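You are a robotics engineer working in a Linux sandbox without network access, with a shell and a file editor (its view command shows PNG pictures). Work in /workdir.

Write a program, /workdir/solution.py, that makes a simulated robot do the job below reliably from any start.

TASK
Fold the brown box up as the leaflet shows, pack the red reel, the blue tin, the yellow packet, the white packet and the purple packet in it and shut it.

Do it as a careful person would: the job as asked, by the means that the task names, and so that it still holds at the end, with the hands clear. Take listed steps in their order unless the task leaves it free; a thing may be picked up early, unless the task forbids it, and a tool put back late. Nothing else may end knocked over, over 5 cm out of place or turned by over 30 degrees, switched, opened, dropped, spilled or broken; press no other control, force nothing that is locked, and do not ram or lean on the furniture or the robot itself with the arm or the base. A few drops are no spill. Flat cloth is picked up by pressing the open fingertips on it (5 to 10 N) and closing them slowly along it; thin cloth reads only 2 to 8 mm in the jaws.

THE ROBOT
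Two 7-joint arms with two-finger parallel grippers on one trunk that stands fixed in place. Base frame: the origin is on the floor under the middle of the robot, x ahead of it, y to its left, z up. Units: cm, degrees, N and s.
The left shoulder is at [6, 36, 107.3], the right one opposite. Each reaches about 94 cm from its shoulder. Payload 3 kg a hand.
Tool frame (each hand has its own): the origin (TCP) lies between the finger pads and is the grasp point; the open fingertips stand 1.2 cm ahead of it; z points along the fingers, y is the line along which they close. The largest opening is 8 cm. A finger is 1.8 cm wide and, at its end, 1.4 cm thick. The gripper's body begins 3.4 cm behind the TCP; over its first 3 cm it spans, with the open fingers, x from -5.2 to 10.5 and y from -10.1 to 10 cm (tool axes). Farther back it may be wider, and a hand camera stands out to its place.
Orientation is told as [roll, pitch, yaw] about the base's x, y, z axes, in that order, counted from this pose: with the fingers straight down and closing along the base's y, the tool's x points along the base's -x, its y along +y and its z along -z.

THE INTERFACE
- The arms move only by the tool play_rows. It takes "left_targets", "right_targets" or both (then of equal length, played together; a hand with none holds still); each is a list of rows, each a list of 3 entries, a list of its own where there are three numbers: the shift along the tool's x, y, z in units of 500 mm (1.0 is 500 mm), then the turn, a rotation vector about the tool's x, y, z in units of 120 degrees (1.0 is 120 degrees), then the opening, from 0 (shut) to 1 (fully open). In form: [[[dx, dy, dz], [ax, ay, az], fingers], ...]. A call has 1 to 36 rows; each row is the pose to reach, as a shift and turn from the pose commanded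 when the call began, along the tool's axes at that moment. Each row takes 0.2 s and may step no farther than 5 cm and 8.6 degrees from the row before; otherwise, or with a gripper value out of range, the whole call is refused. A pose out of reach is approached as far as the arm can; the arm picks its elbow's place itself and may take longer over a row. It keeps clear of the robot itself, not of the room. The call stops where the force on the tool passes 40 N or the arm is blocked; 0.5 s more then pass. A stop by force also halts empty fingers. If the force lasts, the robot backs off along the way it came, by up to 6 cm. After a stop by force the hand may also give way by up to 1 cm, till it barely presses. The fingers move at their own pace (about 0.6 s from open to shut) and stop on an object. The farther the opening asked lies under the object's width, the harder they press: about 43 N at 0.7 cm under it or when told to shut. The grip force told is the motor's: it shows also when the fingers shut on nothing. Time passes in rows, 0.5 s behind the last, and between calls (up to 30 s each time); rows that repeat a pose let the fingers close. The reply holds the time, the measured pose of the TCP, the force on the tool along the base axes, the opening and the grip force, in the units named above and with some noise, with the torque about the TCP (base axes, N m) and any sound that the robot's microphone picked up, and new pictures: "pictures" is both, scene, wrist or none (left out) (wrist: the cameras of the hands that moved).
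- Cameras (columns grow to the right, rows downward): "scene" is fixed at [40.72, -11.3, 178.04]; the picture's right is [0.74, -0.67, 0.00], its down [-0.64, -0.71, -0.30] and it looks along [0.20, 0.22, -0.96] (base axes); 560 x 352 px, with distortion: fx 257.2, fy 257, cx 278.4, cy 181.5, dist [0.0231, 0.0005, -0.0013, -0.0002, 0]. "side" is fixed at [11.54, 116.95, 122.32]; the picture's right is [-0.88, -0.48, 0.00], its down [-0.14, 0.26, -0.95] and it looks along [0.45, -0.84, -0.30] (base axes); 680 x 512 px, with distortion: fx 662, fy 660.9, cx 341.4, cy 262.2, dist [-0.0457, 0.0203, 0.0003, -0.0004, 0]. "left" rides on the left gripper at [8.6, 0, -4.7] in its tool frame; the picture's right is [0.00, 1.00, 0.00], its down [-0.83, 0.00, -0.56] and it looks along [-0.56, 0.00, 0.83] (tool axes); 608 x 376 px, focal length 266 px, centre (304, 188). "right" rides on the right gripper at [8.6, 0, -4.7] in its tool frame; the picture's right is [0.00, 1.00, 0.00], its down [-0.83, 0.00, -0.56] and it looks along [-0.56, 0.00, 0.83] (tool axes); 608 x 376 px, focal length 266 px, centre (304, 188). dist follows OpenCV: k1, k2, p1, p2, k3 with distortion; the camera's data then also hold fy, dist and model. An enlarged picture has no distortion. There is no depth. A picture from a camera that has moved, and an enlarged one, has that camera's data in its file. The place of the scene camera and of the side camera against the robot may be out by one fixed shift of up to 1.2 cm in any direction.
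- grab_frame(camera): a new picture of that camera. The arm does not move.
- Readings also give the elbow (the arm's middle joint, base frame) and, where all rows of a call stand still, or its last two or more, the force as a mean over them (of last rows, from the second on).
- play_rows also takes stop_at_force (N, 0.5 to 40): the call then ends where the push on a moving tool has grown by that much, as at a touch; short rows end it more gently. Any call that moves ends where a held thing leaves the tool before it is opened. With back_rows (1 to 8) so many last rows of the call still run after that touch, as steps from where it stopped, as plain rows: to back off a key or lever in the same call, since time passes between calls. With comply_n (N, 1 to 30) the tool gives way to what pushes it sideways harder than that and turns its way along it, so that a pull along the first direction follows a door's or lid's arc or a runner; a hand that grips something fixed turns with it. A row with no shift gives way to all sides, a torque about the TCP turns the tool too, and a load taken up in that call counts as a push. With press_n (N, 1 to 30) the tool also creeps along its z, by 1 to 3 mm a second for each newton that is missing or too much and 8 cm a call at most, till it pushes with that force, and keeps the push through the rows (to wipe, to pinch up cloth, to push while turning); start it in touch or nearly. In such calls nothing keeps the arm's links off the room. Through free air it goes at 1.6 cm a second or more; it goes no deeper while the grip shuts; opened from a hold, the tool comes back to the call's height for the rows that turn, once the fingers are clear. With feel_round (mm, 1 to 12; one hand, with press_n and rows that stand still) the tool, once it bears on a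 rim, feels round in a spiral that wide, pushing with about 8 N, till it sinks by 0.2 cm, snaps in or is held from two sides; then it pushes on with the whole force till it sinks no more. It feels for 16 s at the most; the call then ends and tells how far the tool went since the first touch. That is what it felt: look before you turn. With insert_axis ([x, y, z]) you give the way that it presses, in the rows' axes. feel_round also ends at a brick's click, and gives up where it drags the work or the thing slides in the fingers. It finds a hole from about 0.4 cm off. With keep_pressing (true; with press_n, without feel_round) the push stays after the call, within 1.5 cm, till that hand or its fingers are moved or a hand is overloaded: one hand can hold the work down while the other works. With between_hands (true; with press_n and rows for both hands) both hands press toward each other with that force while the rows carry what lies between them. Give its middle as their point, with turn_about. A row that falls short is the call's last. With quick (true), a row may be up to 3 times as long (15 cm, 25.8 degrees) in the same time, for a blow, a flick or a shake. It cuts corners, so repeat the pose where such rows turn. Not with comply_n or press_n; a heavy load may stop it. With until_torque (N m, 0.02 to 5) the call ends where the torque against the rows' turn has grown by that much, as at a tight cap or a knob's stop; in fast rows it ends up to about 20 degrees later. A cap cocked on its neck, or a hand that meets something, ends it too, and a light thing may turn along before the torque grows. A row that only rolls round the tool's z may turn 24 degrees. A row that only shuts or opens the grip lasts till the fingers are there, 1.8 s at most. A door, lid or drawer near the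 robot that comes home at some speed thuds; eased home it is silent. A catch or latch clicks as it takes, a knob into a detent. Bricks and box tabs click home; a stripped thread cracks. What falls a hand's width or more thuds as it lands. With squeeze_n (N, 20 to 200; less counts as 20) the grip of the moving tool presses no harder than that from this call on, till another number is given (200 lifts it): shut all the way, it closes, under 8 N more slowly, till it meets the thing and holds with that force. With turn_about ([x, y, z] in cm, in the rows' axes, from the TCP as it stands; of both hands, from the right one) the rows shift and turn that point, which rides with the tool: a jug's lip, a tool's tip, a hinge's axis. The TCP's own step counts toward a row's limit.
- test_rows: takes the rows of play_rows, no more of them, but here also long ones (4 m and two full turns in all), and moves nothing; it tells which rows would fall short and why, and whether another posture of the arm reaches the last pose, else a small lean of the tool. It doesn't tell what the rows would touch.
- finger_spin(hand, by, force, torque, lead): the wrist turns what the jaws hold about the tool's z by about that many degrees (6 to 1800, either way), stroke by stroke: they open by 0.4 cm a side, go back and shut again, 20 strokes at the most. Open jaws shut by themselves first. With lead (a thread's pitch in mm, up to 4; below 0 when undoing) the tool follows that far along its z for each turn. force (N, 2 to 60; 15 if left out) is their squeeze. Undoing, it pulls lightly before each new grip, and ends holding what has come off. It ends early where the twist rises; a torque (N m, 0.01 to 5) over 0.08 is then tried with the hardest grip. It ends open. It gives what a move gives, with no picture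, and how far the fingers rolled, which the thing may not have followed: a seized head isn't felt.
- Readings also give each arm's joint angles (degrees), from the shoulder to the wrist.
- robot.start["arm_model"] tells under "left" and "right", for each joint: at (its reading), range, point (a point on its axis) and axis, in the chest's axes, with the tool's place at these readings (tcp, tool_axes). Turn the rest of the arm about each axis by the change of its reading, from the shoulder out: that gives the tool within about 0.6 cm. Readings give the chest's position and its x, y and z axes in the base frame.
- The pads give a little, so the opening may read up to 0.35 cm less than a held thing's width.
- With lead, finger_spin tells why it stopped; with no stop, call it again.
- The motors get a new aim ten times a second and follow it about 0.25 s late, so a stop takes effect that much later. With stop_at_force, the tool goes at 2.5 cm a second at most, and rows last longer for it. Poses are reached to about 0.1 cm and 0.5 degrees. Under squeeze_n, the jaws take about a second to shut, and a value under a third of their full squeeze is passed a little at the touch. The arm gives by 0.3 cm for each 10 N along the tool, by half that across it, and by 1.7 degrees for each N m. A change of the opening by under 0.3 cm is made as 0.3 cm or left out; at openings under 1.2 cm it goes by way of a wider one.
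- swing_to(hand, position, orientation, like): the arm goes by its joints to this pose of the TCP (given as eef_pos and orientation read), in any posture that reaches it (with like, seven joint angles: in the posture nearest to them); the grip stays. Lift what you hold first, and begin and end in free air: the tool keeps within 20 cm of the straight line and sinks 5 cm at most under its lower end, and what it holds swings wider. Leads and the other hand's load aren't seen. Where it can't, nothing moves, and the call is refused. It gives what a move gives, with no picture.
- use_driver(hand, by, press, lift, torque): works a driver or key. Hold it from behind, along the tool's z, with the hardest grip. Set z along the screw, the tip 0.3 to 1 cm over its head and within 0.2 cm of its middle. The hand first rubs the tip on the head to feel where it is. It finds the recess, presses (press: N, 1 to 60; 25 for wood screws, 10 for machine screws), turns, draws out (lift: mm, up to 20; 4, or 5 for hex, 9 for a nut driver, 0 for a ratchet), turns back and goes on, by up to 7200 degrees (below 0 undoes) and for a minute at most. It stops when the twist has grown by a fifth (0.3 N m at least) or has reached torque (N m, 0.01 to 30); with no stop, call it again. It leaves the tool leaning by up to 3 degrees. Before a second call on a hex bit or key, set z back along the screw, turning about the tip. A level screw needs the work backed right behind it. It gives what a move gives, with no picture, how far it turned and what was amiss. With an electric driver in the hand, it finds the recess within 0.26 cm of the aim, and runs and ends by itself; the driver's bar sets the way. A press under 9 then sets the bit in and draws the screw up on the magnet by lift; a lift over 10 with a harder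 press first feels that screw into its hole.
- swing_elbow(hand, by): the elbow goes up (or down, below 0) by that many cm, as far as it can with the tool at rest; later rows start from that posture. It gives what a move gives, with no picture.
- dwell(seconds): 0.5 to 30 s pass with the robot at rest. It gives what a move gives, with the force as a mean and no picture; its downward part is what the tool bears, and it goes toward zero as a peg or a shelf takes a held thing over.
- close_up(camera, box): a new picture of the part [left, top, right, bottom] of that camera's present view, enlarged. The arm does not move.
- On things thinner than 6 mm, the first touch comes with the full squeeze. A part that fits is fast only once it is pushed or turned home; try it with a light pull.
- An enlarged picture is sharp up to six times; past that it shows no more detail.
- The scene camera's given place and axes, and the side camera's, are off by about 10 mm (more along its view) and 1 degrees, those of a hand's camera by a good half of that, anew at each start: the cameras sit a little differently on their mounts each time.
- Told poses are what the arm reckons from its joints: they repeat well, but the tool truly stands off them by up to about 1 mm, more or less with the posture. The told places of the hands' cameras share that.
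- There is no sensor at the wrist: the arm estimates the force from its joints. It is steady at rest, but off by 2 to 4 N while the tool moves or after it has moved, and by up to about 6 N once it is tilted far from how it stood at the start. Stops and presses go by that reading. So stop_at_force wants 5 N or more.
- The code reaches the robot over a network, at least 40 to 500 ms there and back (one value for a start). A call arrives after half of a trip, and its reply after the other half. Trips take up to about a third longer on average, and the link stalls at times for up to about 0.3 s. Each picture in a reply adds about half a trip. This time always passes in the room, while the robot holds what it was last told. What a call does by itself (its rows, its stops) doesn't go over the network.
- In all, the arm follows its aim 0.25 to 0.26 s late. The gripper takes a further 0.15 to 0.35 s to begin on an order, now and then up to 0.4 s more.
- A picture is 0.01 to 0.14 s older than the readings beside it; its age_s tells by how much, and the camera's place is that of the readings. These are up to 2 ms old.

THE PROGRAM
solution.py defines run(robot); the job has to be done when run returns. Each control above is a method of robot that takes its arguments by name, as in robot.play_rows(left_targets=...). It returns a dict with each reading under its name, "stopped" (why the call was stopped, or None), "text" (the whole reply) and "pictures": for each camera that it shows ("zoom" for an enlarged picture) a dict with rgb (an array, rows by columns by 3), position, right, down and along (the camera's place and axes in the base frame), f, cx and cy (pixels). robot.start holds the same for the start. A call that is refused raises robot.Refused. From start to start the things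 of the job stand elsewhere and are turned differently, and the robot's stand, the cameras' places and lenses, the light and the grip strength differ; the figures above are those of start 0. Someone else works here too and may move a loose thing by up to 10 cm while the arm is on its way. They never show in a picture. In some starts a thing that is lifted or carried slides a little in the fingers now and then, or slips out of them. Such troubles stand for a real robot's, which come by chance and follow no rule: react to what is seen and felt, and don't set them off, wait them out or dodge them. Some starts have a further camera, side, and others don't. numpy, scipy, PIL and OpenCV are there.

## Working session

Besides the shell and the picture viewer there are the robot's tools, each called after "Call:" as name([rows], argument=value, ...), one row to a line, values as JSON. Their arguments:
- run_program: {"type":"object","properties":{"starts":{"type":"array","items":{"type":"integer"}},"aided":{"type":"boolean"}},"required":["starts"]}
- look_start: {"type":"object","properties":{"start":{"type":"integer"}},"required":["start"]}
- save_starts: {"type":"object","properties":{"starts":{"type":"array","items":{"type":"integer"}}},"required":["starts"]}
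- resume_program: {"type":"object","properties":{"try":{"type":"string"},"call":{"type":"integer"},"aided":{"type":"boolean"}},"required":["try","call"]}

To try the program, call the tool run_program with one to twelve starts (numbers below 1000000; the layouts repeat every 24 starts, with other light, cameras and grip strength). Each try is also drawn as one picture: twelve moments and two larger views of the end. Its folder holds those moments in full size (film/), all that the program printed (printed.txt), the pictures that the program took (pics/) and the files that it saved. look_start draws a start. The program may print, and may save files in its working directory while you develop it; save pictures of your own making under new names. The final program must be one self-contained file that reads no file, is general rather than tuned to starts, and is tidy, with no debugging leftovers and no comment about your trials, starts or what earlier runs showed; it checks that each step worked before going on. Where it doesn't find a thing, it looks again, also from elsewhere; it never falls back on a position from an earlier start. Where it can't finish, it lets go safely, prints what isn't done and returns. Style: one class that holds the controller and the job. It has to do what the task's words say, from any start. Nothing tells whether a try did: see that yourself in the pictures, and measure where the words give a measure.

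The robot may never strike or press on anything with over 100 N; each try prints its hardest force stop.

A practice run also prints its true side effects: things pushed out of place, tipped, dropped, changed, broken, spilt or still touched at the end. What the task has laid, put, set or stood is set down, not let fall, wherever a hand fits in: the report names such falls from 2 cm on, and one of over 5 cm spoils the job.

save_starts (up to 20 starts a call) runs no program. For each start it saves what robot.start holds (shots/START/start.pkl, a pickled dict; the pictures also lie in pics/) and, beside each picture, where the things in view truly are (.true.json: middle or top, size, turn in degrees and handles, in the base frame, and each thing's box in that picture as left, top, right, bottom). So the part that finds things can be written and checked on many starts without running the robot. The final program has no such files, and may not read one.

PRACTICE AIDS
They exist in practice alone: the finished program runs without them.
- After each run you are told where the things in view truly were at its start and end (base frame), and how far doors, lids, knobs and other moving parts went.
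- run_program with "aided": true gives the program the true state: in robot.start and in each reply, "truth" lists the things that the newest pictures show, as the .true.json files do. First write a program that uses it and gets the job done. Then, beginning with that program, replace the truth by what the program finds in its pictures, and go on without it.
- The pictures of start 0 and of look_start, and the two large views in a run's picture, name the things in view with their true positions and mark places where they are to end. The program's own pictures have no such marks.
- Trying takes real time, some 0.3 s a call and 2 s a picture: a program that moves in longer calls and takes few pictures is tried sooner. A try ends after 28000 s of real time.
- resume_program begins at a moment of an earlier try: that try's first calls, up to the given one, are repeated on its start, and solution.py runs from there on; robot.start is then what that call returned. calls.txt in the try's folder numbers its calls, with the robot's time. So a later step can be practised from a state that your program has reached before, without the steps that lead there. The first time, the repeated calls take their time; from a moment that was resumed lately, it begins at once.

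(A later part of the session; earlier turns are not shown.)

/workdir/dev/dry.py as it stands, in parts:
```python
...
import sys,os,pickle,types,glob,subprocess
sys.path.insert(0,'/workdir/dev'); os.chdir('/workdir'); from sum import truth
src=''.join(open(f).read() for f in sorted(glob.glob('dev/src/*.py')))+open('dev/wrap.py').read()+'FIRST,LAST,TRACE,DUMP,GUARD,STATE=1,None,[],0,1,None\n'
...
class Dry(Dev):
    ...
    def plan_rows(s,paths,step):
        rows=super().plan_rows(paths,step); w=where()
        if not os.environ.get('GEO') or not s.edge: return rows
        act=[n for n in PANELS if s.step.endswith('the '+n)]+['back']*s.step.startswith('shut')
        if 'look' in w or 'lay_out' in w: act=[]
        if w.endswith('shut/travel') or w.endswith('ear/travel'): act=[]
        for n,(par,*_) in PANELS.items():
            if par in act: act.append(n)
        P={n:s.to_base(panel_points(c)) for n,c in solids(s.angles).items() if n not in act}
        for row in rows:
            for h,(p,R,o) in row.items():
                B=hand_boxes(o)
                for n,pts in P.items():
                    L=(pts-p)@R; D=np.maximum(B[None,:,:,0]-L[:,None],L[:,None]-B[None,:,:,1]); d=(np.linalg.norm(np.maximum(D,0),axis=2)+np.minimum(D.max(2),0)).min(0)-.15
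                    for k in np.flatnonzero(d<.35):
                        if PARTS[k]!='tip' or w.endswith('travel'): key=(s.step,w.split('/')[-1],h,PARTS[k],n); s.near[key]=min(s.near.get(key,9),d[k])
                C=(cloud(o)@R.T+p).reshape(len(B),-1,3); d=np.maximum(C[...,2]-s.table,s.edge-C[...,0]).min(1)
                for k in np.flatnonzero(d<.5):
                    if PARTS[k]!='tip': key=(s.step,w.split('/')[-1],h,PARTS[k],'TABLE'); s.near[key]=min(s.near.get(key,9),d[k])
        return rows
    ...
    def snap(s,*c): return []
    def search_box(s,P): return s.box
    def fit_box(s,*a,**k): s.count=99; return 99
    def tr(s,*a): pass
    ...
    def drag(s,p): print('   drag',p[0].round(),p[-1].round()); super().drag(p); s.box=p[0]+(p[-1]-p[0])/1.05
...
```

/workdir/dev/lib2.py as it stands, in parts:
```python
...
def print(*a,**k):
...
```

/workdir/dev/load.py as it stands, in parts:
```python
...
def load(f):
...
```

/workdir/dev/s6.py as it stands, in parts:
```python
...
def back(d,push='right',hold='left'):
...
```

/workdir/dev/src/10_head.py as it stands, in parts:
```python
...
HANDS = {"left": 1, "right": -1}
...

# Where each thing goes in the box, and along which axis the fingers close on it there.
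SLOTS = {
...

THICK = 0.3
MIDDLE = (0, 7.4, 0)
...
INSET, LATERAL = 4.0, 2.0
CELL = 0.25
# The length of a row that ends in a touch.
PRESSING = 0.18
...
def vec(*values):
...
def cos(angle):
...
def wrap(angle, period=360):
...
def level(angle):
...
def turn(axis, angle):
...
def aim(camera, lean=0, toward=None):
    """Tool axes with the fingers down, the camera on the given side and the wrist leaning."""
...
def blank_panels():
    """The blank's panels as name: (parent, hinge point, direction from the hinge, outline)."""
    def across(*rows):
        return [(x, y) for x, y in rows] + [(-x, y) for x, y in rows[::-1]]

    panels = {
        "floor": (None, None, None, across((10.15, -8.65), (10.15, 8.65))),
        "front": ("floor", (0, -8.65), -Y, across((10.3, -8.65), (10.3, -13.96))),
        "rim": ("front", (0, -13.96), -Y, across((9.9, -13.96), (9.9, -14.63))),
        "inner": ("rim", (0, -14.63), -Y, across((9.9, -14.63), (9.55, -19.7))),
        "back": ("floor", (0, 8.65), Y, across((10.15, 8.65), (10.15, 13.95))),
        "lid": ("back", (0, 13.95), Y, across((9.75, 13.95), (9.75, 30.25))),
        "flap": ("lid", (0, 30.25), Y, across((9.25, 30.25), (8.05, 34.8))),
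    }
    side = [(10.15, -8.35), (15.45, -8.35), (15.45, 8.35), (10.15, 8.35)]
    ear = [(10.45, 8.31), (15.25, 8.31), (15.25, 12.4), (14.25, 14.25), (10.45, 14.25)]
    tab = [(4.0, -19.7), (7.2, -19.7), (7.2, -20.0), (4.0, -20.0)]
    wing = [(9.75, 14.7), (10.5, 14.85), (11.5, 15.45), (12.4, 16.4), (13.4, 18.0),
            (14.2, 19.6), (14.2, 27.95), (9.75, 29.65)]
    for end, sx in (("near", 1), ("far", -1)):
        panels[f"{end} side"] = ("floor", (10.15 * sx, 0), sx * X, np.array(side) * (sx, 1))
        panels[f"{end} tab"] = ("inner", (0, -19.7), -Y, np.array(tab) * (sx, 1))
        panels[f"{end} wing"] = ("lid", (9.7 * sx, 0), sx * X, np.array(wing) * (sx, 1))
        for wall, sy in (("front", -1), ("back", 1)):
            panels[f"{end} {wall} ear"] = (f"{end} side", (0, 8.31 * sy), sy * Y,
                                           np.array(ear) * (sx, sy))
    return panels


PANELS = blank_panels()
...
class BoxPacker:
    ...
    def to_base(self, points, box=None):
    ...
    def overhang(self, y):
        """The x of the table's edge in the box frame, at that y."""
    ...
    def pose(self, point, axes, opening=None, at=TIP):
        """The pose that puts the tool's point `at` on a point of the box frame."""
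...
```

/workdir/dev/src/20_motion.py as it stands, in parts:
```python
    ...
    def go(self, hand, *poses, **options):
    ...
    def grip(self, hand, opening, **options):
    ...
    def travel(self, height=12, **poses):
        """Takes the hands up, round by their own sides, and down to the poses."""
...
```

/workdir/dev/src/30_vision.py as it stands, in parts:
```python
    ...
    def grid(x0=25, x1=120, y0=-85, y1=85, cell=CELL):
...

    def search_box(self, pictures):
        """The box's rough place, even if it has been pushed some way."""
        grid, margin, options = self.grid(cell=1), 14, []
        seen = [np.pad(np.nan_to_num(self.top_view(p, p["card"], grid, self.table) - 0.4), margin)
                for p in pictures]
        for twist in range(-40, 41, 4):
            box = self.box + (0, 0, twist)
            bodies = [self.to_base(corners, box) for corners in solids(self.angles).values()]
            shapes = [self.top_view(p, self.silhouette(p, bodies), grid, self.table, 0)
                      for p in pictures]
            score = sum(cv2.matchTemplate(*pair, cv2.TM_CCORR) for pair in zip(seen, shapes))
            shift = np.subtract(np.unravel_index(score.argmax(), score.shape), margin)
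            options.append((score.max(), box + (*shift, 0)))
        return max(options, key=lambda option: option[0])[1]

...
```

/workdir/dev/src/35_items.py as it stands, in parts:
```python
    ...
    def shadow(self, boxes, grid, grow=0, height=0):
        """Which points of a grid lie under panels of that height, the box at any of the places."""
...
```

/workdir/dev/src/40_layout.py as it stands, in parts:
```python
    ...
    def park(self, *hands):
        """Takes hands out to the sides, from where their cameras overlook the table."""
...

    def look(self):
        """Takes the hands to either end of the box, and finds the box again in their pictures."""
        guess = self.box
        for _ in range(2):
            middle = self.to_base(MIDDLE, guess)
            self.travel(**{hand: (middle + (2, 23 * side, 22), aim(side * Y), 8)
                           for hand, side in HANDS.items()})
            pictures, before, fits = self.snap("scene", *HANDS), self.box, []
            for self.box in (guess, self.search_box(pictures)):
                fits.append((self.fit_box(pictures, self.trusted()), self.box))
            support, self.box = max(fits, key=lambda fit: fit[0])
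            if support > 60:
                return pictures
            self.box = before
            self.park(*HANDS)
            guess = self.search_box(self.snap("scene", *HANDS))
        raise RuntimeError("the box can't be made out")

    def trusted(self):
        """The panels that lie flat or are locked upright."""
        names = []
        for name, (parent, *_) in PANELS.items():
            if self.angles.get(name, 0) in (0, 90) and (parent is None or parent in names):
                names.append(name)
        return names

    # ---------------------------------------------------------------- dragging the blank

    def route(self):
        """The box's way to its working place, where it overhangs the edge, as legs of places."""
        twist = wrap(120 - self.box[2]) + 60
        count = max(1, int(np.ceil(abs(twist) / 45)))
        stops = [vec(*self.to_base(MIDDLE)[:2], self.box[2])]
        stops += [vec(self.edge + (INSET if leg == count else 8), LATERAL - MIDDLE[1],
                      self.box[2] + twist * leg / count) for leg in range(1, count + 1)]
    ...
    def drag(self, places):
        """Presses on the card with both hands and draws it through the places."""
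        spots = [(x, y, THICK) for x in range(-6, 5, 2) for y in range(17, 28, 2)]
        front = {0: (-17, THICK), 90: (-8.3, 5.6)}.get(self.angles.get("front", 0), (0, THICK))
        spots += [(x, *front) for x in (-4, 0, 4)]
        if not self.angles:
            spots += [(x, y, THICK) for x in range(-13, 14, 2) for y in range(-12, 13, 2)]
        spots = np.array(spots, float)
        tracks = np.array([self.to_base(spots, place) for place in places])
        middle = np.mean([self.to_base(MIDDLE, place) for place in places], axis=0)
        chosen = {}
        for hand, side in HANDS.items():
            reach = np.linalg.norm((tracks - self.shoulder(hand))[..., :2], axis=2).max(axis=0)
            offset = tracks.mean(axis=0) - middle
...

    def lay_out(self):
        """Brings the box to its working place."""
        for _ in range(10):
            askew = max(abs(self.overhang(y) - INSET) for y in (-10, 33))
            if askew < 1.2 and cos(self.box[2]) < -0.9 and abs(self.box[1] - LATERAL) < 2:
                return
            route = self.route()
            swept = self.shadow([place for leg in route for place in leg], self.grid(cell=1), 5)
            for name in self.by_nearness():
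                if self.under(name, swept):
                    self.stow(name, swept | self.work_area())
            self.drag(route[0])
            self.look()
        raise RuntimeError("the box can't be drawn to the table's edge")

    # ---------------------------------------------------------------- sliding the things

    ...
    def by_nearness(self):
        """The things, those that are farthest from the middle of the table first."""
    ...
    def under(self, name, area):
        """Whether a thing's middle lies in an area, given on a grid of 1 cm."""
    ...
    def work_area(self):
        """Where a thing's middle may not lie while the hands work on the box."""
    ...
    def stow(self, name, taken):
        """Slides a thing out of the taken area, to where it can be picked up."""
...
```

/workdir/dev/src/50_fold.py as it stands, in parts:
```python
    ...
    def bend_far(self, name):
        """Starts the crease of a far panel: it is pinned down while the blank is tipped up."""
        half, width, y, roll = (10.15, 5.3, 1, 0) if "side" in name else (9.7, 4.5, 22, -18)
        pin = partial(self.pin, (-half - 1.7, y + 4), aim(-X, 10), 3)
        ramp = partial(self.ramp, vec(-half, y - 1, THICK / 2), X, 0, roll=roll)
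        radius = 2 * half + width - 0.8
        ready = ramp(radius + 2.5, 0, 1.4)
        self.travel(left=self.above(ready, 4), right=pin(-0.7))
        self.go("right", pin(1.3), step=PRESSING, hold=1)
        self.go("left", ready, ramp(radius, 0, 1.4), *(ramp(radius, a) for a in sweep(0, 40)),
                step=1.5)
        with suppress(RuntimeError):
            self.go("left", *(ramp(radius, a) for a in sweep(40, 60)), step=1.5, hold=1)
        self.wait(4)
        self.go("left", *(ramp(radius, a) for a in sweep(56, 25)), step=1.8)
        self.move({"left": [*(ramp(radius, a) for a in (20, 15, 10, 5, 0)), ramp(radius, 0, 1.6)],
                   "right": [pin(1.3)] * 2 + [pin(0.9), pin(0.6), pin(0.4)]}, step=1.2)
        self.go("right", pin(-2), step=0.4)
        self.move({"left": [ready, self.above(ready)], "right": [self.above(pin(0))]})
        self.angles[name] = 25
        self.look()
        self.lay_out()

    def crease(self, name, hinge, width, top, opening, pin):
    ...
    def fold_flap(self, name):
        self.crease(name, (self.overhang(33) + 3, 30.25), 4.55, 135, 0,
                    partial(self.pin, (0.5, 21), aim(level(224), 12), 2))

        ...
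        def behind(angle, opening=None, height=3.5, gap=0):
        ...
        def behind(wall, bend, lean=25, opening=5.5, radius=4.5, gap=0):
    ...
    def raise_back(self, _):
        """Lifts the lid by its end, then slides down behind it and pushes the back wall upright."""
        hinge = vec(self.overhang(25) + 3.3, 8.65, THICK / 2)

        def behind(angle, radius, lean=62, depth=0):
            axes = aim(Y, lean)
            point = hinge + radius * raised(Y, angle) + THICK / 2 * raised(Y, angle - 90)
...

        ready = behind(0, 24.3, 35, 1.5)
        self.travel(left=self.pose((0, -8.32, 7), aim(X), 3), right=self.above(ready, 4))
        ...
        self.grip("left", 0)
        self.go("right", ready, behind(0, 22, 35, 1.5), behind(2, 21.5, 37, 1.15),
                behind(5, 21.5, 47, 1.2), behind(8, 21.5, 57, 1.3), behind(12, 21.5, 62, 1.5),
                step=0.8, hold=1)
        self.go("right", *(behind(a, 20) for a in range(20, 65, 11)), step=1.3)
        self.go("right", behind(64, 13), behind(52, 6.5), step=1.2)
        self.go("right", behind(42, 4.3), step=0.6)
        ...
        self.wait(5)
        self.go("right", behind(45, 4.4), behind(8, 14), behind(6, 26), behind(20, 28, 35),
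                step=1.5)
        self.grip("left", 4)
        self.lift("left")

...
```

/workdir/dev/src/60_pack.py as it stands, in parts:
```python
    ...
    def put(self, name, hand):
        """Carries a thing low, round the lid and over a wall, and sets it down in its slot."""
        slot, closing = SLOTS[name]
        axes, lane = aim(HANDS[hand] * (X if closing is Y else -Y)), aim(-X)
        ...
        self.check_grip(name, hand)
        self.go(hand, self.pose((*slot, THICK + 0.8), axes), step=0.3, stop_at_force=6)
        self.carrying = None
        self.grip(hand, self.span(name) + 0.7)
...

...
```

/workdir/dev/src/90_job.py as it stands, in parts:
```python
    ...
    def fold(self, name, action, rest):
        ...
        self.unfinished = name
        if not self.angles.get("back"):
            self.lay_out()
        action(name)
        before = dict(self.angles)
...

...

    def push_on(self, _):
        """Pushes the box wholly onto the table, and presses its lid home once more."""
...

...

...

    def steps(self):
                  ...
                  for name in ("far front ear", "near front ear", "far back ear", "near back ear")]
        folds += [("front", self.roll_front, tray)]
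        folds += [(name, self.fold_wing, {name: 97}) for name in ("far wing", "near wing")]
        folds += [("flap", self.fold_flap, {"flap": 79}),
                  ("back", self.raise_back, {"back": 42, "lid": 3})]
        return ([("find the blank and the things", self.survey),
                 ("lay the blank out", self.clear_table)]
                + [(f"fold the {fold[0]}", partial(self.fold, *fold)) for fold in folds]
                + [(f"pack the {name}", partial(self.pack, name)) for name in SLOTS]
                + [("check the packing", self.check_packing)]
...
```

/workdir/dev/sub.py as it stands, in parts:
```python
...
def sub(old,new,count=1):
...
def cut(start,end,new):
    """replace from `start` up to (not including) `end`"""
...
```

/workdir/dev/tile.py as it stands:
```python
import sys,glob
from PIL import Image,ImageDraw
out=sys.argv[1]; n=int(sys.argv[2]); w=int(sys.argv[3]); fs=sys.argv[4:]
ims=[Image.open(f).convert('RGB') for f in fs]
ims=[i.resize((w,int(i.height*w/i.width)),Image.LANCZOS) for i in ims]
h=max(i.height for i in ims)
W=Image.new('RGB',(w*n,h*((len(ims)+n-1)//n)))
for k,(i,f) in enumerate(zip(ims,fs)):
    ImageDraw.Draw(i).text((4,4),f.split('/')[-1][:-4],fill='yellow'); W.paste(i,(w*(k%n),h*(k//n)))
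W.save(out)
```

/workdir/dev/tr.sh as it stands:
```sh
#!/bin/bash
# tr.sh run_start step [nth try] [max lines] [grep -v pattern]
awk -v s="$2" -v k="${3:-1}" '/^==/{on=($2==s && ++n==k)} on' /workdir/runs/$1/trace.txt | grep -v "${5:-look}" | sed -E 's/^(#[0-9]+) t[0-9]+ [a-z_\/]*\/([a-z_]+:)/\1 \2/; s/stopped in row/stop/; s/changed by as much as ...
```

View /workdir/runs/080_start105/film.png

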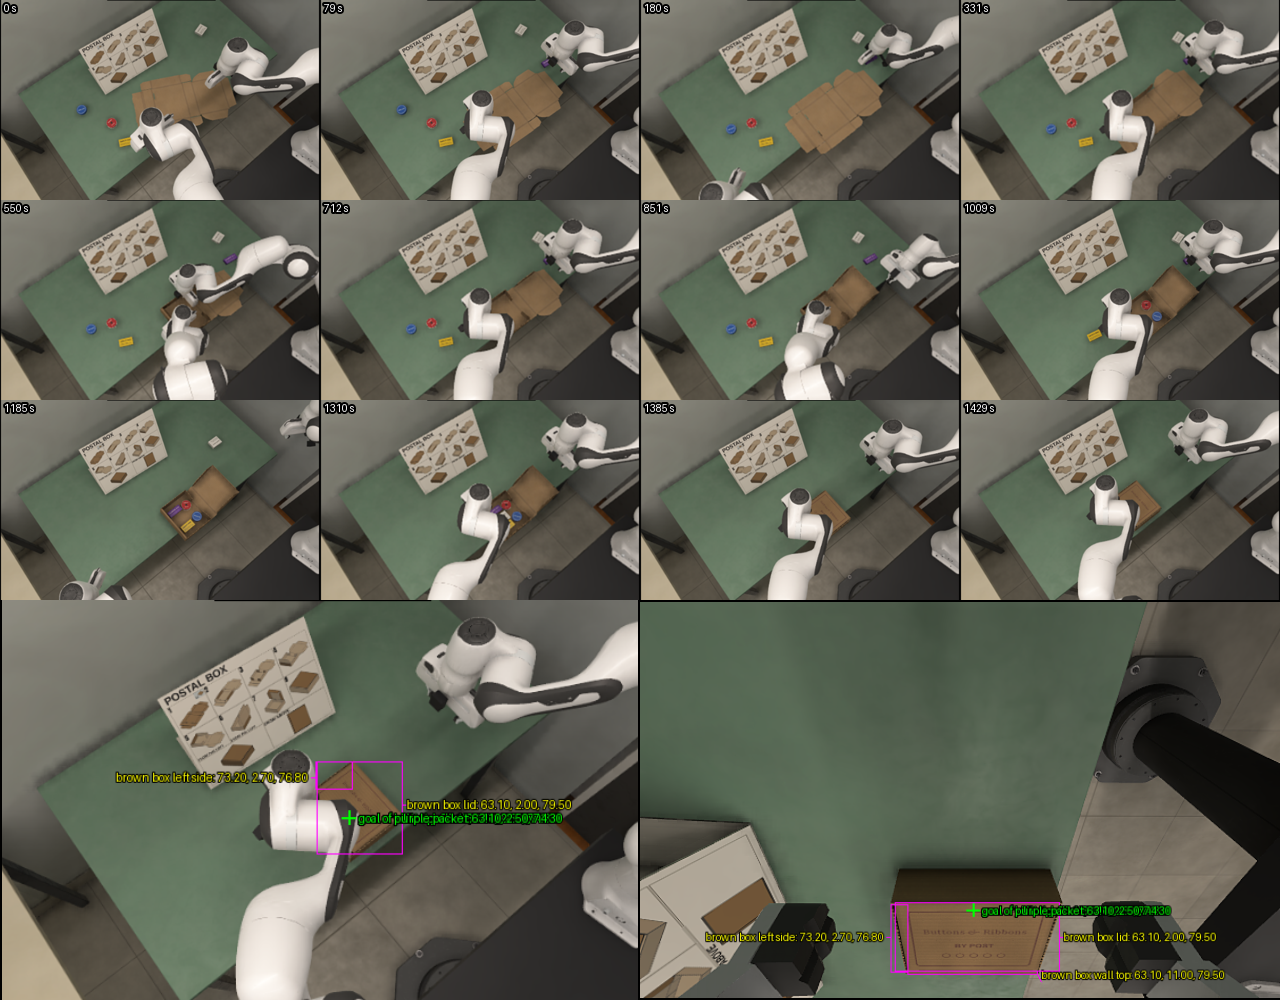

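```bash
cd /workdir; ls runs/00[3-9]*/pics 2>/dev/null | grep -i "zoom.*png\|:" | head -30; ls *.png dev/*.png 2>/dev/null
```

```text
runs/003_start0/pics:
001_zoom.png
002_zoom.png
003_zoom.png
004_zoom.png
005_zoom.png
006_zoom.png
007_zoom.png
runs/004_start0/pics:
001_zoom.png
002_zoom.png
003_zoom.png
004_zoom.png
006_zoom.png
007_zoom.png
008_zoom.png
009_zoom.png
runs/005_start0/pics:
015_zoom.png
032_zoom.png
runs/006_start0/pics:
runs/007_start0/pics:
runs/008_start0/pics:
runs/009_start0/pics:
015_zoom.png
028_zoom.png
dev/m0.png
dev/m1.png
dev/t.png
```

```bash
cd /workdir && python3 dev/tile.py /tmp/in.png 3 420 runs/004_start0/pics/00[1-46-9]_zoom.png runs/003_start0/pics/001_zoom.png; python3 -c "
from PIL import Image; print(Image.open('/tmp/in.png').size)"
```

```text
(1260, 948)
```

View /tmp/in.png

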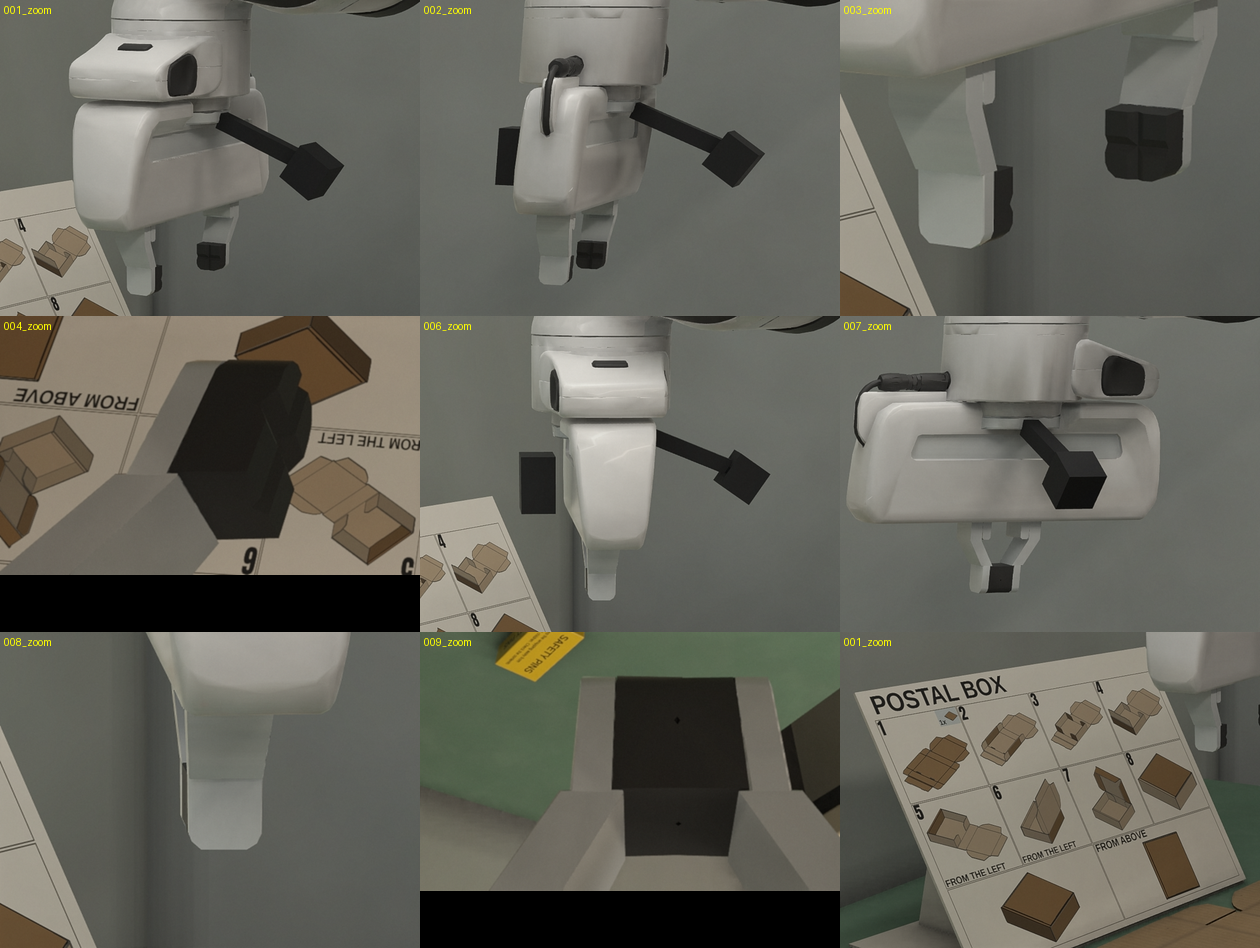

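```bash
cd /workdir
cp -r dev/src dev/src080
for d in runs/080_start* runs/07[56]_start*; do awk '/^==/{s=$2} /drag:/{c[s]++} END{printf "%s:",FILENAME; for(k in c) printf " %s x%d",k,(c[k]+3)/5; print ""}' $d/trace.txt | sed 's/runs\///; s/\/trace.txt//'; done | tr '\n' ';'; echo; sed -n '/== 8/,/== 13/p' runs/080_start103/log.txt | grep "look\|==" | cut -c1-150; W=150 dev/tr.sh 080_start103 12 1 20
```

```text
080_start100: 1 x1 3 x1 5 x1 10 x1;080_start101: 1 x1 9 x1;080_start102: 1 x1 9 x1;080_start103: 1 x3 8 x1;080_start104: 1 x1 9 x1;080_start105: 1 x1 4 x1 10 x1;080_start106: 1 x1 9 x1;080_start107: 1 x1 2 x1 9 x1;080_start108: 1 x1 9 x1;080_start109: 1 x1 9 x1;075_start36: 1 x1 2 x1 9 x1;075_start37: 1 x1 2 x1 10 x1;075_start38: 1 x1 9 x1;075_start39: 1 x1 4 x1;075_start40: 1 x1 2 x1 3 x1 9 x1;075_start41: 1 x1 9 x1;076_start42: 1 x1 2 x1 5 x1 9 x1;076_start43: 1 x1 9 x1;076_start44: 1 x1 9 x1;076_start45: 1 x1 3 x1 9 x1;076_start46: 1 x1 2 x1 9 x1;076_start47: 1 x1 3 x1 9 x1;
== 8 fold the front (call 208, t 510)
  #217 t527 look [ 50.48   2.1  179.59] n[323, 323] [50.5, 2.1, 74.2] 179.0 0 WaTo=0
  #264 t667 look [ 50.54   2.13 180.  ] n[411, 411] [50.5, 2.1, 74.1] 180.0 0 BaWa=2 FrWa=90 InWa=90 lFrEa=90 lSi=90 rFrEa=90 rSi=89 WaTo=89
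== 9 fold the far wing (call 264, t 667)
  #278 t709 look [ 50.8    2.31 179.11] n[335, 335] [50.8, 2.3, 74.1] 179.0 0 lLiWi=23 rLiWi=1
  #291 t745 look [ 50.82   2.23 178.94] n[312, 312] [50.8, 2.2, 74.1] 179.0 0 lLiWi=96
== 10 fold the near wing (call 291, t 745)
  #304 t784 look [ 50.94   2.22 179.76] n[304, 304] [50.9, 2.2, 74.1] 179.0 0 rLiWi=93
== 11 fold the flap (call 304, t 784)
  #316 t820 look [ 50.98   2.2  179.64] n[287, 287] [51.0, 2.2, 74.1] 180.0 0 LiFl=78
== 12 fold the back (call 316, t 820)
  #335 t874 look [ 51.08   2.08 179.71] n[211, 211] [51.0, 2.1, 74.1] 180.0 0 BaWa=91 Li=-0
== 13 pack the red reel (call 335, t 874)
== 12 fold the back
#317 t825 travel:324 L(0.0,-8.3,10.8) F0,0,-1 w3.1 e15 R(7.9,32.9,11.1) F0,0,-2 w0.0 e46 
#318 t827 travel:331 L(0.0,-8.3,7.0) F0,1,1 w3.1 e18 R(7.8,32.9,3.1) F1,0,-1 w0.0 e43 
#319 t829 raise_back:1188 L(0.0,-8.3,1.6) F1,1,0 w3.1 e18 
#320 t832 raise_back:1189 L(-0.1,-8.2,0.9) F2,0,13 w3.1 e18 B51.0,2.2,74.1,179,0 
#321 t835 grip:1190 L(-0.1,-8.2,0.9) F2,-1,14 w0.9 e18 B51.0,2.1,74.1,180,0 
#322 t839 raise_back:1191 R(7.9,28.9,3.1) F0,0,-3 w0.0 e71 Li=3
#323 t843 raise_back:1194 R(7.9,18.0,17.3) F-1,2,-2 w0.0 e70 B51.0,2.1,74.3,180,1 Li=12
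#324 t847 raise_back:1195 R(7.9,13.3,4.4) F0,2,-1 w0.0 e72 B51.0,2.1,74.2,179,0 BaWa=55 Li=7
#325 t848 raise_back:1196 R(7.9,12.6,2.1) F0,1,-2 w0.0 e73 BaWa=53
#326 t851 raise_back:1197 R(7.9,9.2,3.7) F0,6,-1 w0.0 e72 B51.0,2.2,74.2,179,0 BaWa=91
#327 t857 wait:1198 L(-0.1,-8.3,0.8) F2,-4,13 w0.9 e18 R(7.9,9.2,3.7) F0,6,-1 w0.0 e72 B50.9,2.2,74.2,179,0 
#328 t863 raise_back:1199 R(7.9,35.8,9.1) F-2,2,-2 w0.0 e47 B51.0,2.1,74.1,180,0 
#329 t866 grip:1201 L(-0.1,-8.2,0.8) F0,0,2 w4.0 e18 
#330 t868 lift:1202 L(0.0,-8.4,10.8) F0,1,0 w4.0 e15 
```

```bash
cd /workdir && cat > /tmp/e.py <<'EOF'
import sys; sys.path.insert(0,'/workdir/dev')
from sub import *
sub('''"floor": (None, None, None, across''','''"floor": (None, (0, 8.65), -Y, across''')
cut('# Where each thing goes in the box','THICK = 0.3','''# For each thing: where it is lowered into the box, along which axis the fingers close on it
# there, and how far it is then shifted aside to leave room for the fingers round the next one.
SLOTS = {
    "red reel": ((-4.2, 4.5), X, 0),
    "blue tin": ((4.2, 4.5), X, 0),
    "yellow packet": ((5.1, -2.8), X, 0),
    "white packet": ((0, -1.7), Y, 1.2),
    "purple packet": ((-5.3, -2.8), X, 0),
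}

''')
sub('''CELL = 0.25
''','''# The creased back wall rests at this angle. So does the floor while the box lies on its lid.
TILT = 42
CELL = 0.25
''')
sub('slot, closing = SLOTS[name]','slot, closing, shift = SLOTS[name]')
sub('''        self.go(hand, self.pose((*slot, THICK + 0.8), axes), step=0.3, stop_at_force=6)
''','''        x, y = slot
        if not self.go(hand, self.pose((x, y, 1.9), axes), self.pose((x + shift, y, 1.9), axes),
                       self.pose((x + shift, y, THICK + 0.8), axes), step=0.3, stop_at_force=6):
            pass
''')
sub('''        if not self.go(hand, self.pose((x, y, 1.9), axes), self.pose((x + shift, y, 1.9), axes),
                       self.pose((x + shift, y, THICK + 0.8), axes), step=0.3, stop_at_force=6):
            pass
''','''        self.go(hand, self.pose((x, y, 1.9), axes), self.pose((x + shift, y, 1.9), axes),
                self.pose((x + shift, y, THICK + 0.8), axes), step=0.3, stop_at_force=6)
''')
sub('def search_box(self, pictures):','def search_box(self, pictures, guess):')
sub('box = self.box + (0, 0, twist)','box = guess + (0, 0, twist)')
cut('    def look(self):','    # ---------------------------------------------------------------- dragging','''    def look(self):
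        """Takes the hands to either end of the box, and finds the box again in their pictures.

        While the box can rock between its floor and its lid, both are tried.
        """
        guess, known = self.box, (self.box, self.angles)
        stances = [self.angles]
        if "floor" in self.angles:
            stances = [{**self.angles, "floor": tilt} for tilt in (0, TILT)]
        for _ in range(2):
            middle = self.to_base(MIDDLE, guess)
            self.travel(**{hand: (middle + (2, 23 * side, 22), aim(side * Y), 8)
                           for hand, side in HANDS.items()})
            pictures, fits = self.snap("scene", *HANDS), []
            for self.angles in stances:
                for self.box in (guess, self.search_box(pictures, guess)):
                    fits.append((self.fit_box(pictures, self.trusted()), self.box, self.angles))
            support, self.box, self.angles = max(fits, key=lambda fit: fit[0])
            if support > 60:
                return pictures
            self.box, self.angles = known
            self.park(*HANDS)
            guess = self.search_box(self.snap("scene", *HANDS), self.box)
        raise RuntimeError("the box can't be made out")

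    def trusted(self):
        """The panels that lie flat or are locked in place."""
        names, sure = [], (0, 90, self.angles.get("floor", 0))
        for name, (parent, *_) in PANELS.items():
            if self.angles.get(name, 0) in sure and (parent is None or parent in names):
                names.append(name)
        return names

''')
sub('''        front = {0: (-17, THICK), 90: (-8.3, 5.6)}.get(self.angles.get("front", 0), (0, THICK))
        spots += [(x, *front) for x in (-4, 0, 4)]
''','''        spots += [(x, 0 if self.angles.get("front") else -17, THICK) for x in (-4, 0, 4)]
''')
cut('    def lay_out(self):','    # ---------------------------------------------------------------- sliding','''    def rock(self, tilt):
        """Takes the box by its front wall, and draws it to its working place at that tilt."""
        def astride(angle, height=2.4, opening=None):
            hinge, swing = vec(0, 8.65, 0), turn(-X, angle)
            return self.pose(hinge + swing @ ((0, -8.3, height) - hinge), swing @ aim(-X), opening)

        start, place, way = self.angles.get("floor", 0), self.box, []
        self.park("left")
        self.travel(right=astride(start, 8, 4))
        self.go("right", astride(start), step=0.8, hold=1)
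        self.go("right", (None, None, 0), hold=7, squeeze_n=40)
        change = (self.edge + INSET - place[0], LATERAL - place[1], wrap(180 - place[2]))
        for share in np.linspace(0, 1, 8):
            self.box = place + share * np.array(change)
            way.append(astride(start + share * (tilt - start)))
        self.go("right", *way, step=1, hold=1)
        self.grip("right", 4)
        self.go("right", astride(tilt, 8), step=1.2)

    def lay_out(self, panel="floor"):
        """Brings the box to its working place. For the lid's own panels it lies on the lid."""
        tilt = TILT if PANELS[panel][0] == "lid" else 0
        for _ in range(10):
            askew = max(abs(self.overhang(y) - INSET) for y in (-10, 33))
            if (askew < 1.2 and cos(self.box[2]) < -0.9 and abs(self.box[1] - LATERAL) < 2
                    and self.angles.get("floor", 0) == tilt):
                return
            route = self.route()
            swept = self.shadow([place for leg in route for place in leg], self.grid(cell=1), 5)
            for name in self.by_nearness():
                if self.under(name, swept):
                    self.stow(name, swept | self.work_area())
            if self.angles.get("front") == 90:
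                self.rock(tilt)
            else:
                self.drag(route[0])
            self.look()
        raise RuntimeError("the box can't be drawn to the table's edge")

''')
sub('''        self.look()
        self.lay_out()
''','''        self.look()
        self.lay_out(name)
''')
sub('''        if not self.angles.get("back"):
            self.lay_out()
''','''        if name != "lid":
            self.lay_out(name)
''')
sub('''"""Lifts the lid by its end, then slides down behind it and pushes the back wall upright."""
        hinge = vec(self.overhang(25) + 3.3,''','''"""Lifts the lid by its flap, then slides down behind it and pushes the back wall up."""
        hinge = vec(self.overhang(33) + 3.1,''')
sub('ready = behind(0, 24.3, 35, 1.5)','ready = behind(0, 28.8, 35, 1.5)')
sub('''        self.go("right", ready, behind(0, 22, 35, 1.5), behind(2, 21.5, 37, 1.15),
                behind(5, 21.5, 47, 1.2), behind(8, 21.5, 57, 1.3), behind(12, 21.5, 62, 1.5),
                step=0.8, hold=1)
        self.go("right", *(behind(a, 20) for a in range(20, 65, 11)), step=1.3)
''','''        self.go("right", ready, behind(0, 26.5, 35, 1.5), behind(2, 26, 37, 1.5),
                behind(5, 26, 47, 1.7), behind(8, 26, 57, 1.8), behind(12, 26, 62, 2),
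                step=0.8, hold=1)
        self.go("right", *(behind(a, 24) for a in range(20, 65, 11)), step=1.3)
''')
sub('''behind(6, 26), behind(20, 28, 35)''','''behind(6, 27), behind(20, 30, 35)''')
sub('''        folds += [("front", self.roll_front, tray)]
''','''        folds += [("front", self.roll_front, tray),
                  ("back", self.raise_back, {"back": TILT, "lid": 0, "floor": 0})]
''')
sub('''        folds += [("flap", self.fold_flap, {"flap": 79}),
                  ("back", self.raise_back, {"back": 42, "lid": 3})]
''','''        folds += [("flap", self.fold_flap, {"flap": 79})]
''')
sub('''                + [(f"pack the {name}"''','''                + [("stand the box on its floor", self.stand_up)]
                + [(f"pack the {name}"''')
sub('''    def push_on(self, _):''','''    def stand_up(self):
        self.look()
        self.lay_out()
        del self.angles["floor"]

    def push_on(self, _):''')
EOF
python3 /tmp/e.py && python3 - <<'EOF'
import re
s=open('/workdir/dev/dry.py').read()
s=s.replace("def search_box(s,P): return s.box","def search_box(s,P,g): return g\n    def rock(s,t): super().rock(t); s.tl=t; s.angles['floor']=t")
s=s.replace("def fit_box(s,*a,**k): s.count=99; return 99","def fit_box(s,*a,**k): s.count=99; return 99+(s.angles.get('floor',0)==getattr(s,'tl',0))")
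s=s.replace("if 'look' in w or 'lay_out' in w: act=[]","if 'look' in w or 'lay_out' in w: act=[]\n        if w.endswith('rock') or w.endswith('rock/grip'): return rows")
open('/workdir/dev/dry.py','w').write(s)
EOF
Q=1 GEO=1 IK=1 python3 dev/dry.py 0 18 2>&1 | grep -v "! " | grep -i "back \|wing\|flap\|stand\|rock\|white\|purple\|Stop\|box is\|Error\|line " | grep -v " ear " | cut -c1-150 | head -50
```

```text
The box is folded, packed and shut.
  near fold the back raise_back left palm front -0.7
  near fold the back raise_back left palm rim -0.7
  near fold the back raise_back left palm inner -0.7
  near fold the back grip left palm front -0.7
  near fold the back grip left finger front -0.5
  near fold the back grip left palm rim -0.7
  near fold the back grip left palm inner -0.7
  near fold the back grip left finger inner -0.5
  near fold the far wing bend_far left finger near wing -0.1
  near fold the flap crease left palm far wing 0.1
  near fold the flap crease right finger TABLE 0.4
  near pack the white packet put right palm front 0.1
  near pack the white packet put right palm rim 0.1
  near pack the white packet put right palm inner 0.1
  near pack the white packet grip right palm front 0.1
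  near pack the white packet grip right palm rim 0.1
  near pack the white packet grip right finger rim -0.0
  near pack the white packet grip right palm inner 0.1
  near pack the white packet grip right finger inner -0.0
  near pack the white packet lift right finger rim -0.0
  near pack the white packet lift right finger inner -0.0
  near pack the purple packet put right palm far side 0.1
  near pack the purple packet grip right palm far side 0.1
  near pack the purple packet grip right finger far side 0.1
  near pack the purple packet lift right finger far side 0.1
  near push the box onto the table push_on left finger near wing -1.0
```

```bash
cd /workdir && for e in 44 53; do EDGE=$e Q=1 GEO=1 IK=1 python3 dev/dry.py 0 18 2>&1 | grep -v "! " | grep -i "reach\|limit\|hands\|body\|back ear$\|wing.* ear\|flap.* ear" | cut -c1-150 | head -24; echo; done
```

```text
  near fold the flap crease left camera far back ear 0.1
  near fold the flap crease left palm near back ear 0.3
  limit fold the far side left 11 fold_side/crease/bend_far/travel J4 [-88.  32. 109. 163. -81.  37. -49.]
  limit fold the near side left 11 fold_side/crease/travel J4 [-88.  32. 109. 163. -81.  37. -49.]
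  limit fold the near front ear left 8 fold_ear/travel J4 [-74.  30.  89. 166. -65.  19. -14.]
  limit fold the near back ear right 12 fold_ear/travel J4 [-70.  30.  91. 162. -57.  23. -17.]
  limit fold the back right 13 look/look/travel J4 [-130.   32.  111.  161.    6.   41. -109.]
  limit fold the far wing right 12 lay_out/rock/rock/grip J7 [ -18.   35.   61.  133.   50.    7. -197.]
  limit fold the flap right 11 look/look/travel J4 [-117.   31.  103.  163.    8.   32. -108.]
  limit stand the box on its floor right 12 stand_up/lay_out/rock/rock J7 [ -18.   35.   61.  133.   50.    7. -197.]
```

```bash
cd /workdir && cat > /tmp/e.py <<'EOF'
import sys; sys.path.insert(0,'/workdir/dev')
from sub import *
sub('swing @ aim(-X), opening)','swing @ aim(X), opening)')
sub('(0.5, 21), aim(level(224), 12), 2)','(0.5, 21.6), aim(level(224), 12), 2)')
EOF
python3 /tmp/e.py; python3 -c "
import pickle; s=pickle.load(open('/workdir/shots/0/start.pkl','rb')); print(s['arm_model']['right']['range'])"; for e in 44 53; do EDGE=$e Q=1 GEO=1 IK=1 python3 dev/dry.py 0 18 2>&1 | grep -v "! " | grep -i "reach\|limit.*\(rock\|wing\)\|hands\|body\|back ear$\|wing.* ear\|flap.* ear\|flap crease" | cut -c1-150 | head -24; echo; done
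```

```text
[[-164.0, 164.0], [-99.0, 99.0], [-164.0, 164.0], [6.0, 174.0], [-164.0, 164.0], [-33.0, 179.0], [-209.0, 119.0]]
  near fold the flap crease left palm far wing 0.2
  near fold the flap crease right finger TABLE 0.4
```

```bash
cd /workdir && python3 dev/build.py dump=1
```

```text
(no output)
```

Call:
run_program(starts=[110,111], aided=true)

```text
start 110: the program ran to its end; ended at 1418 s after 597 calls; force stops 2, the hardest at 43 N; side effects: none; picture: runs/081_start110/film.png
truly, at the start (base frame, cm): brown box middle [69.7, -9.3, 74.1], turned 173.0 degrees; red reel middle [65.3, 31.1, 74.9], turned 42.0 degrees; brown box inside top [69.7, -9.5, 74.3], turned 173.0 degrees; blue tin middle [82.3, 15.8, 74.9], turned -44.0 degrees; yellow packet middle [60.5, 15.8, 74.9], turned -123.0 degrees; white packet middle [86.6, -49.7, 74.8], turned 76.0 degrees; purple packet middle [66.8, -52.9, 74.9], turned -62.0 degrees; brown box right lid wing middle [55.3, -30.2, 74.1], turned to 0.0 degrees (shut 90.0, open 0.0); brown box right back ear middle [55.6, -18.9, 74.1], turned to 0.0 degrees (shut 90.0, open 0.0); brown box lid middle [67.0, -31.3, 74.1], turned to 0.0 degrees (shut 90.0, open 0.0); brown box lid flap middle [65.8, -41.5, 74.1], turned to 0.0 degrees (shut 90.0, open 0.0); brown box back wall middle [68.3, -20.6, 74.1], turned to -0.0 degrees (shut 90.0, open 0.0); brown box right side middle [57.0, -7.8, 74.1], turned to 0.0 degrees (shut 90.0, open 0.0); brown box inner wall middle [71.8, 7.8, 74.1], turned to -0.0 degrees (shut 90.0, open 0.0); brown box wall top middle [71.4, 4.9, 74.1], turned to -0.0 degrees (shut 90.0, open 0.0); brown box right front ear middle [58.4, 3.4, 74.1], turned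 to -0.0 degrees (shut 90.0, open 0.0)
truly, at the end (base frame, cm): brown box middle [62.9, 1.0, 74.1], turned -179.0 degrees; red reel middle [67.4, -3.3, 75.2], turned -40.0 degrees; brown box inside top [62.9, 0.8, 74.3], turned -179.0 degrees; blue tin middle [58.3, -3.7, 75.2], turned -70.0 degrees; yellow packet middle [57.1, 3.9, 75.2], turned -89.0 degrees; white packet middle [61.5, 2.8, 75.1], turned -89.0 degrees; purple packet middle [68.2, 4.0, 75.2], turned -89.0 degrees; brown box wall top middle [62.8, 9.4, 79.5], turned to 87.2 degrees (shut 90.0, open 0.0); brown box lid flap middle [62.8, 8.5, 77.3], turned to 87.7 degrees (shut 90.0, open 0.0); brown box front wall middle [62.8, 9.7, 76.8], turned to 89.5 degrees (shut 90.0, open 0.0); brown box inner wall middle [62.8, 9.0, 76.9], turned to 92.0 degrees (shut 90.0, open 0.0); brown box left front ear middle [70.0, 9.4, 76.8], turned to 89.6 degrees (shut 90.0, open 0.0); brown box right front ear middle [55.6, 9.3, 76.8], turned to 89.6 degrees (shut 90.0, open 0.0); brown box lid middle [62.9, 0.3, 79.5], turned to 92.0 degrees (shut 90.0, open 0.0); brown box left lid wing middle [72.4, 0.8, 77.4], turned to 95.3 degrees (shut 90.0, open 0.0); brown box left side middle [73.0, 1.1, 76.8], turned to 90.4 degrees (shut 90.0, open 0.0)
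truly, parts that move: brown box right lid wing turns from 90 (shut) to 0 (open) degrees: 0 at the start, 0 to 163.1 on the way, 97.6 at the end; brown box right back ear turns from 90 (shut) to 0 (open) degrees: 0 at the start, -25.3 to 161.7 on the way, 89.8 at the end; brown box lid turns from 90 (shut) to 0 (open) degrees: 0 at the start, -1.8 to 92 on the way, 92 at the end; brown box lid flap turns from 90 (shut) to 0 (open) degrees: 0 at the start, 0 to 138.5 on the way, 87.7 at the end; brown box back wall turns from 90 (shut) to 0 (open) degrees: -0 at the start, -0 to 90.6 on the way, 87.8 at the end; brown box right side turns from 90 (shut) to 0 (open) degrees: 0 at the start, 0 to 145.4 on the way, 90.5 at the end; brown box inner wall turns from 90 (shut) to 0 (open) degrees: -0 at the start, -0 to 109 on the way, 92 at the end; brown box wall top turns from 90 (shut) to 0 (open) degrees: -0 at the start, -0 to 97.6 on the way, 87.2 at the end
The box is folded, packed and shut.

start 111: the program ran to its end; ended at 1387 s after 524 calls; force stops 2, the hardest at 41 N; side effects: none; picture: runs/081_start111/film.png
truly, at the start (base frame, cm): brown box middle [65.9, -1.0, 74.1], turned 148.0 degrees; red reel middle [68.4, 27.3, 74.9], turned -121.0 degrees; brown box inside top [65.8, -1.1, 74.3], turned 148.0 degrees; blue tin middle [79.3, 25.2, 74.9], turned -71.0 degrees; yellow packet middle [78.8, 35.7, 74.9], turned 6.0 degrees; white packet middle [62.6, -49.9, 74.8], turned -152.0 degrees; purple packet middle [60.8, -41.3, 74.9], turned 161.0 degrees; brown box left lid wing middle [63.9, -26.3, 74.1], turned to 0.0 degrees (shut 90.0, open 0.0); brown box left back ear middle [70.7, -17.3, 74.1], turned to 0.0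 degrees (shut 90.0, open 0.0); brown box lid middle [54.1, -19.7, 74.1], turned to 0.0 degrees (shut 90.0, open 0.0); brown box back wall middle [59.9, -10.6, 74.1], turned to -0.0 degrees (shut 90.0, open 0.0); brown box lid flap middle [48.6, -28.5, 74.1], turned to 0.0 degrees (shut 90.0, open 0.0); brown box right front ear middle [61.1, 15.4, 74.1], turned to -0.0 degrees (shut 90.0, open 0.0); brown box right side middle [55.1, 5.8, 74.1], turned to 0.0 degrees (shut 90.0, open 0.0); brown box left side middle [76.8, -7.8, 74.1], turned to 0.0 degrees (shut 90.0, open 0.0); leaflet middle [95.0, -18.9, 87.3], turned -103.0 degrees
truly, at the end (base frame, cm): brown box middle [57.5, 2.9, 74.1], turned -178.0 degrees; red reel middle [61.7, -1.5, 75.2], turned -159.0 degrees; brown box inside top [57.5, 2.8, 74.3], turned -178.0 degrees; blue tin middle [53.2, -1.8, 75.2], turned -111.0 degrees; yellow packet middle [51.6, 5.4, 75.2], turned -88.0 degrees; white packet middle [56.1, 4.7, 75.1], turned -88.0 degrees; purple packet middle [62.7, 6.2, 75.2], turned -88.0 degrees; brown box wall top middle [57.3, 11.3, 79.5], turned to 87.1 degrees (shut 90.0, open 0.0); brown box lid flap middle [57.3, 10.5, 77.3], turned to 87.5 degrees (shut 90.0, open 0.0); brown box front wall middle [57.3, 11.6, 76.8], turned to 89.5 degrees (shut 90.0, open 0.0); brown box inner wall middle [57.3, 10.9, 76.9], turned to 92.1 degrees (shut 90.0, open 0.0); brown box left front ear middle [64.5, 11.5, 76.8], turned to 89.6 degrees (shut 90.0, open 0.0); brown box right front ear middle [50.1, 11.1, 76.8], turned to 89.6 degrees (shut 90.0, open 0.0); brown box lid middle [57.5, 2.2, 79.5], turned to 92.2 degrees (shut 90.0, open 0.0); brown box left lid wing middle [67.0, 2.8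, 77.4], turned to 95.7 degrees (shut 90.0, open 0.0); brown box left side middle [67.6, 3.2, 76.8], turned to 90.3 degrees (shut 90.0, open 0.0)
truly, parts that move: brown box left lid wing turns from 90 (shut) to 0 (open) degrees: 0 at the start, 0 to 162.4 on the way, 95.7 at the end; brown box left back ear turns from 90 (shut) to 0 (open) degrees: 0 at the start, -26.7 to 163 on the way, 93.7 at the end; brown box lid turns from 90 (shut) to 0 (open) degrees: 0 at the start, -1.6 to 92.2 on the way, 92.2 at the end; brown box back wall turns from 90 (shut) to 0 (open) degrees: -0 at the start, -0 to 90.6 on the way, 87.2 at the end; brown box lid flap turns from 90 (shut) to 0 (open) degrees: 0 at the start, 0 to 139 on the way, 87.5 at the end; brown box right front ear turns from 90 (shut) to 0 (open) degrees: -0 at the start, -24.1 to 150.2 on the way, 89.6 at the end; brown box right side turns from 90 (shut) to 0 (open) degrees: 0 at the start, 0 to 144.9 on the way, 90.6 at the end; brown box left side turns from 90 (shut) to 0 (open) degrees: 0 at the start, 0 to 145.9 on the way, 90.3 at the end
The box is folded, packed and shut.
```

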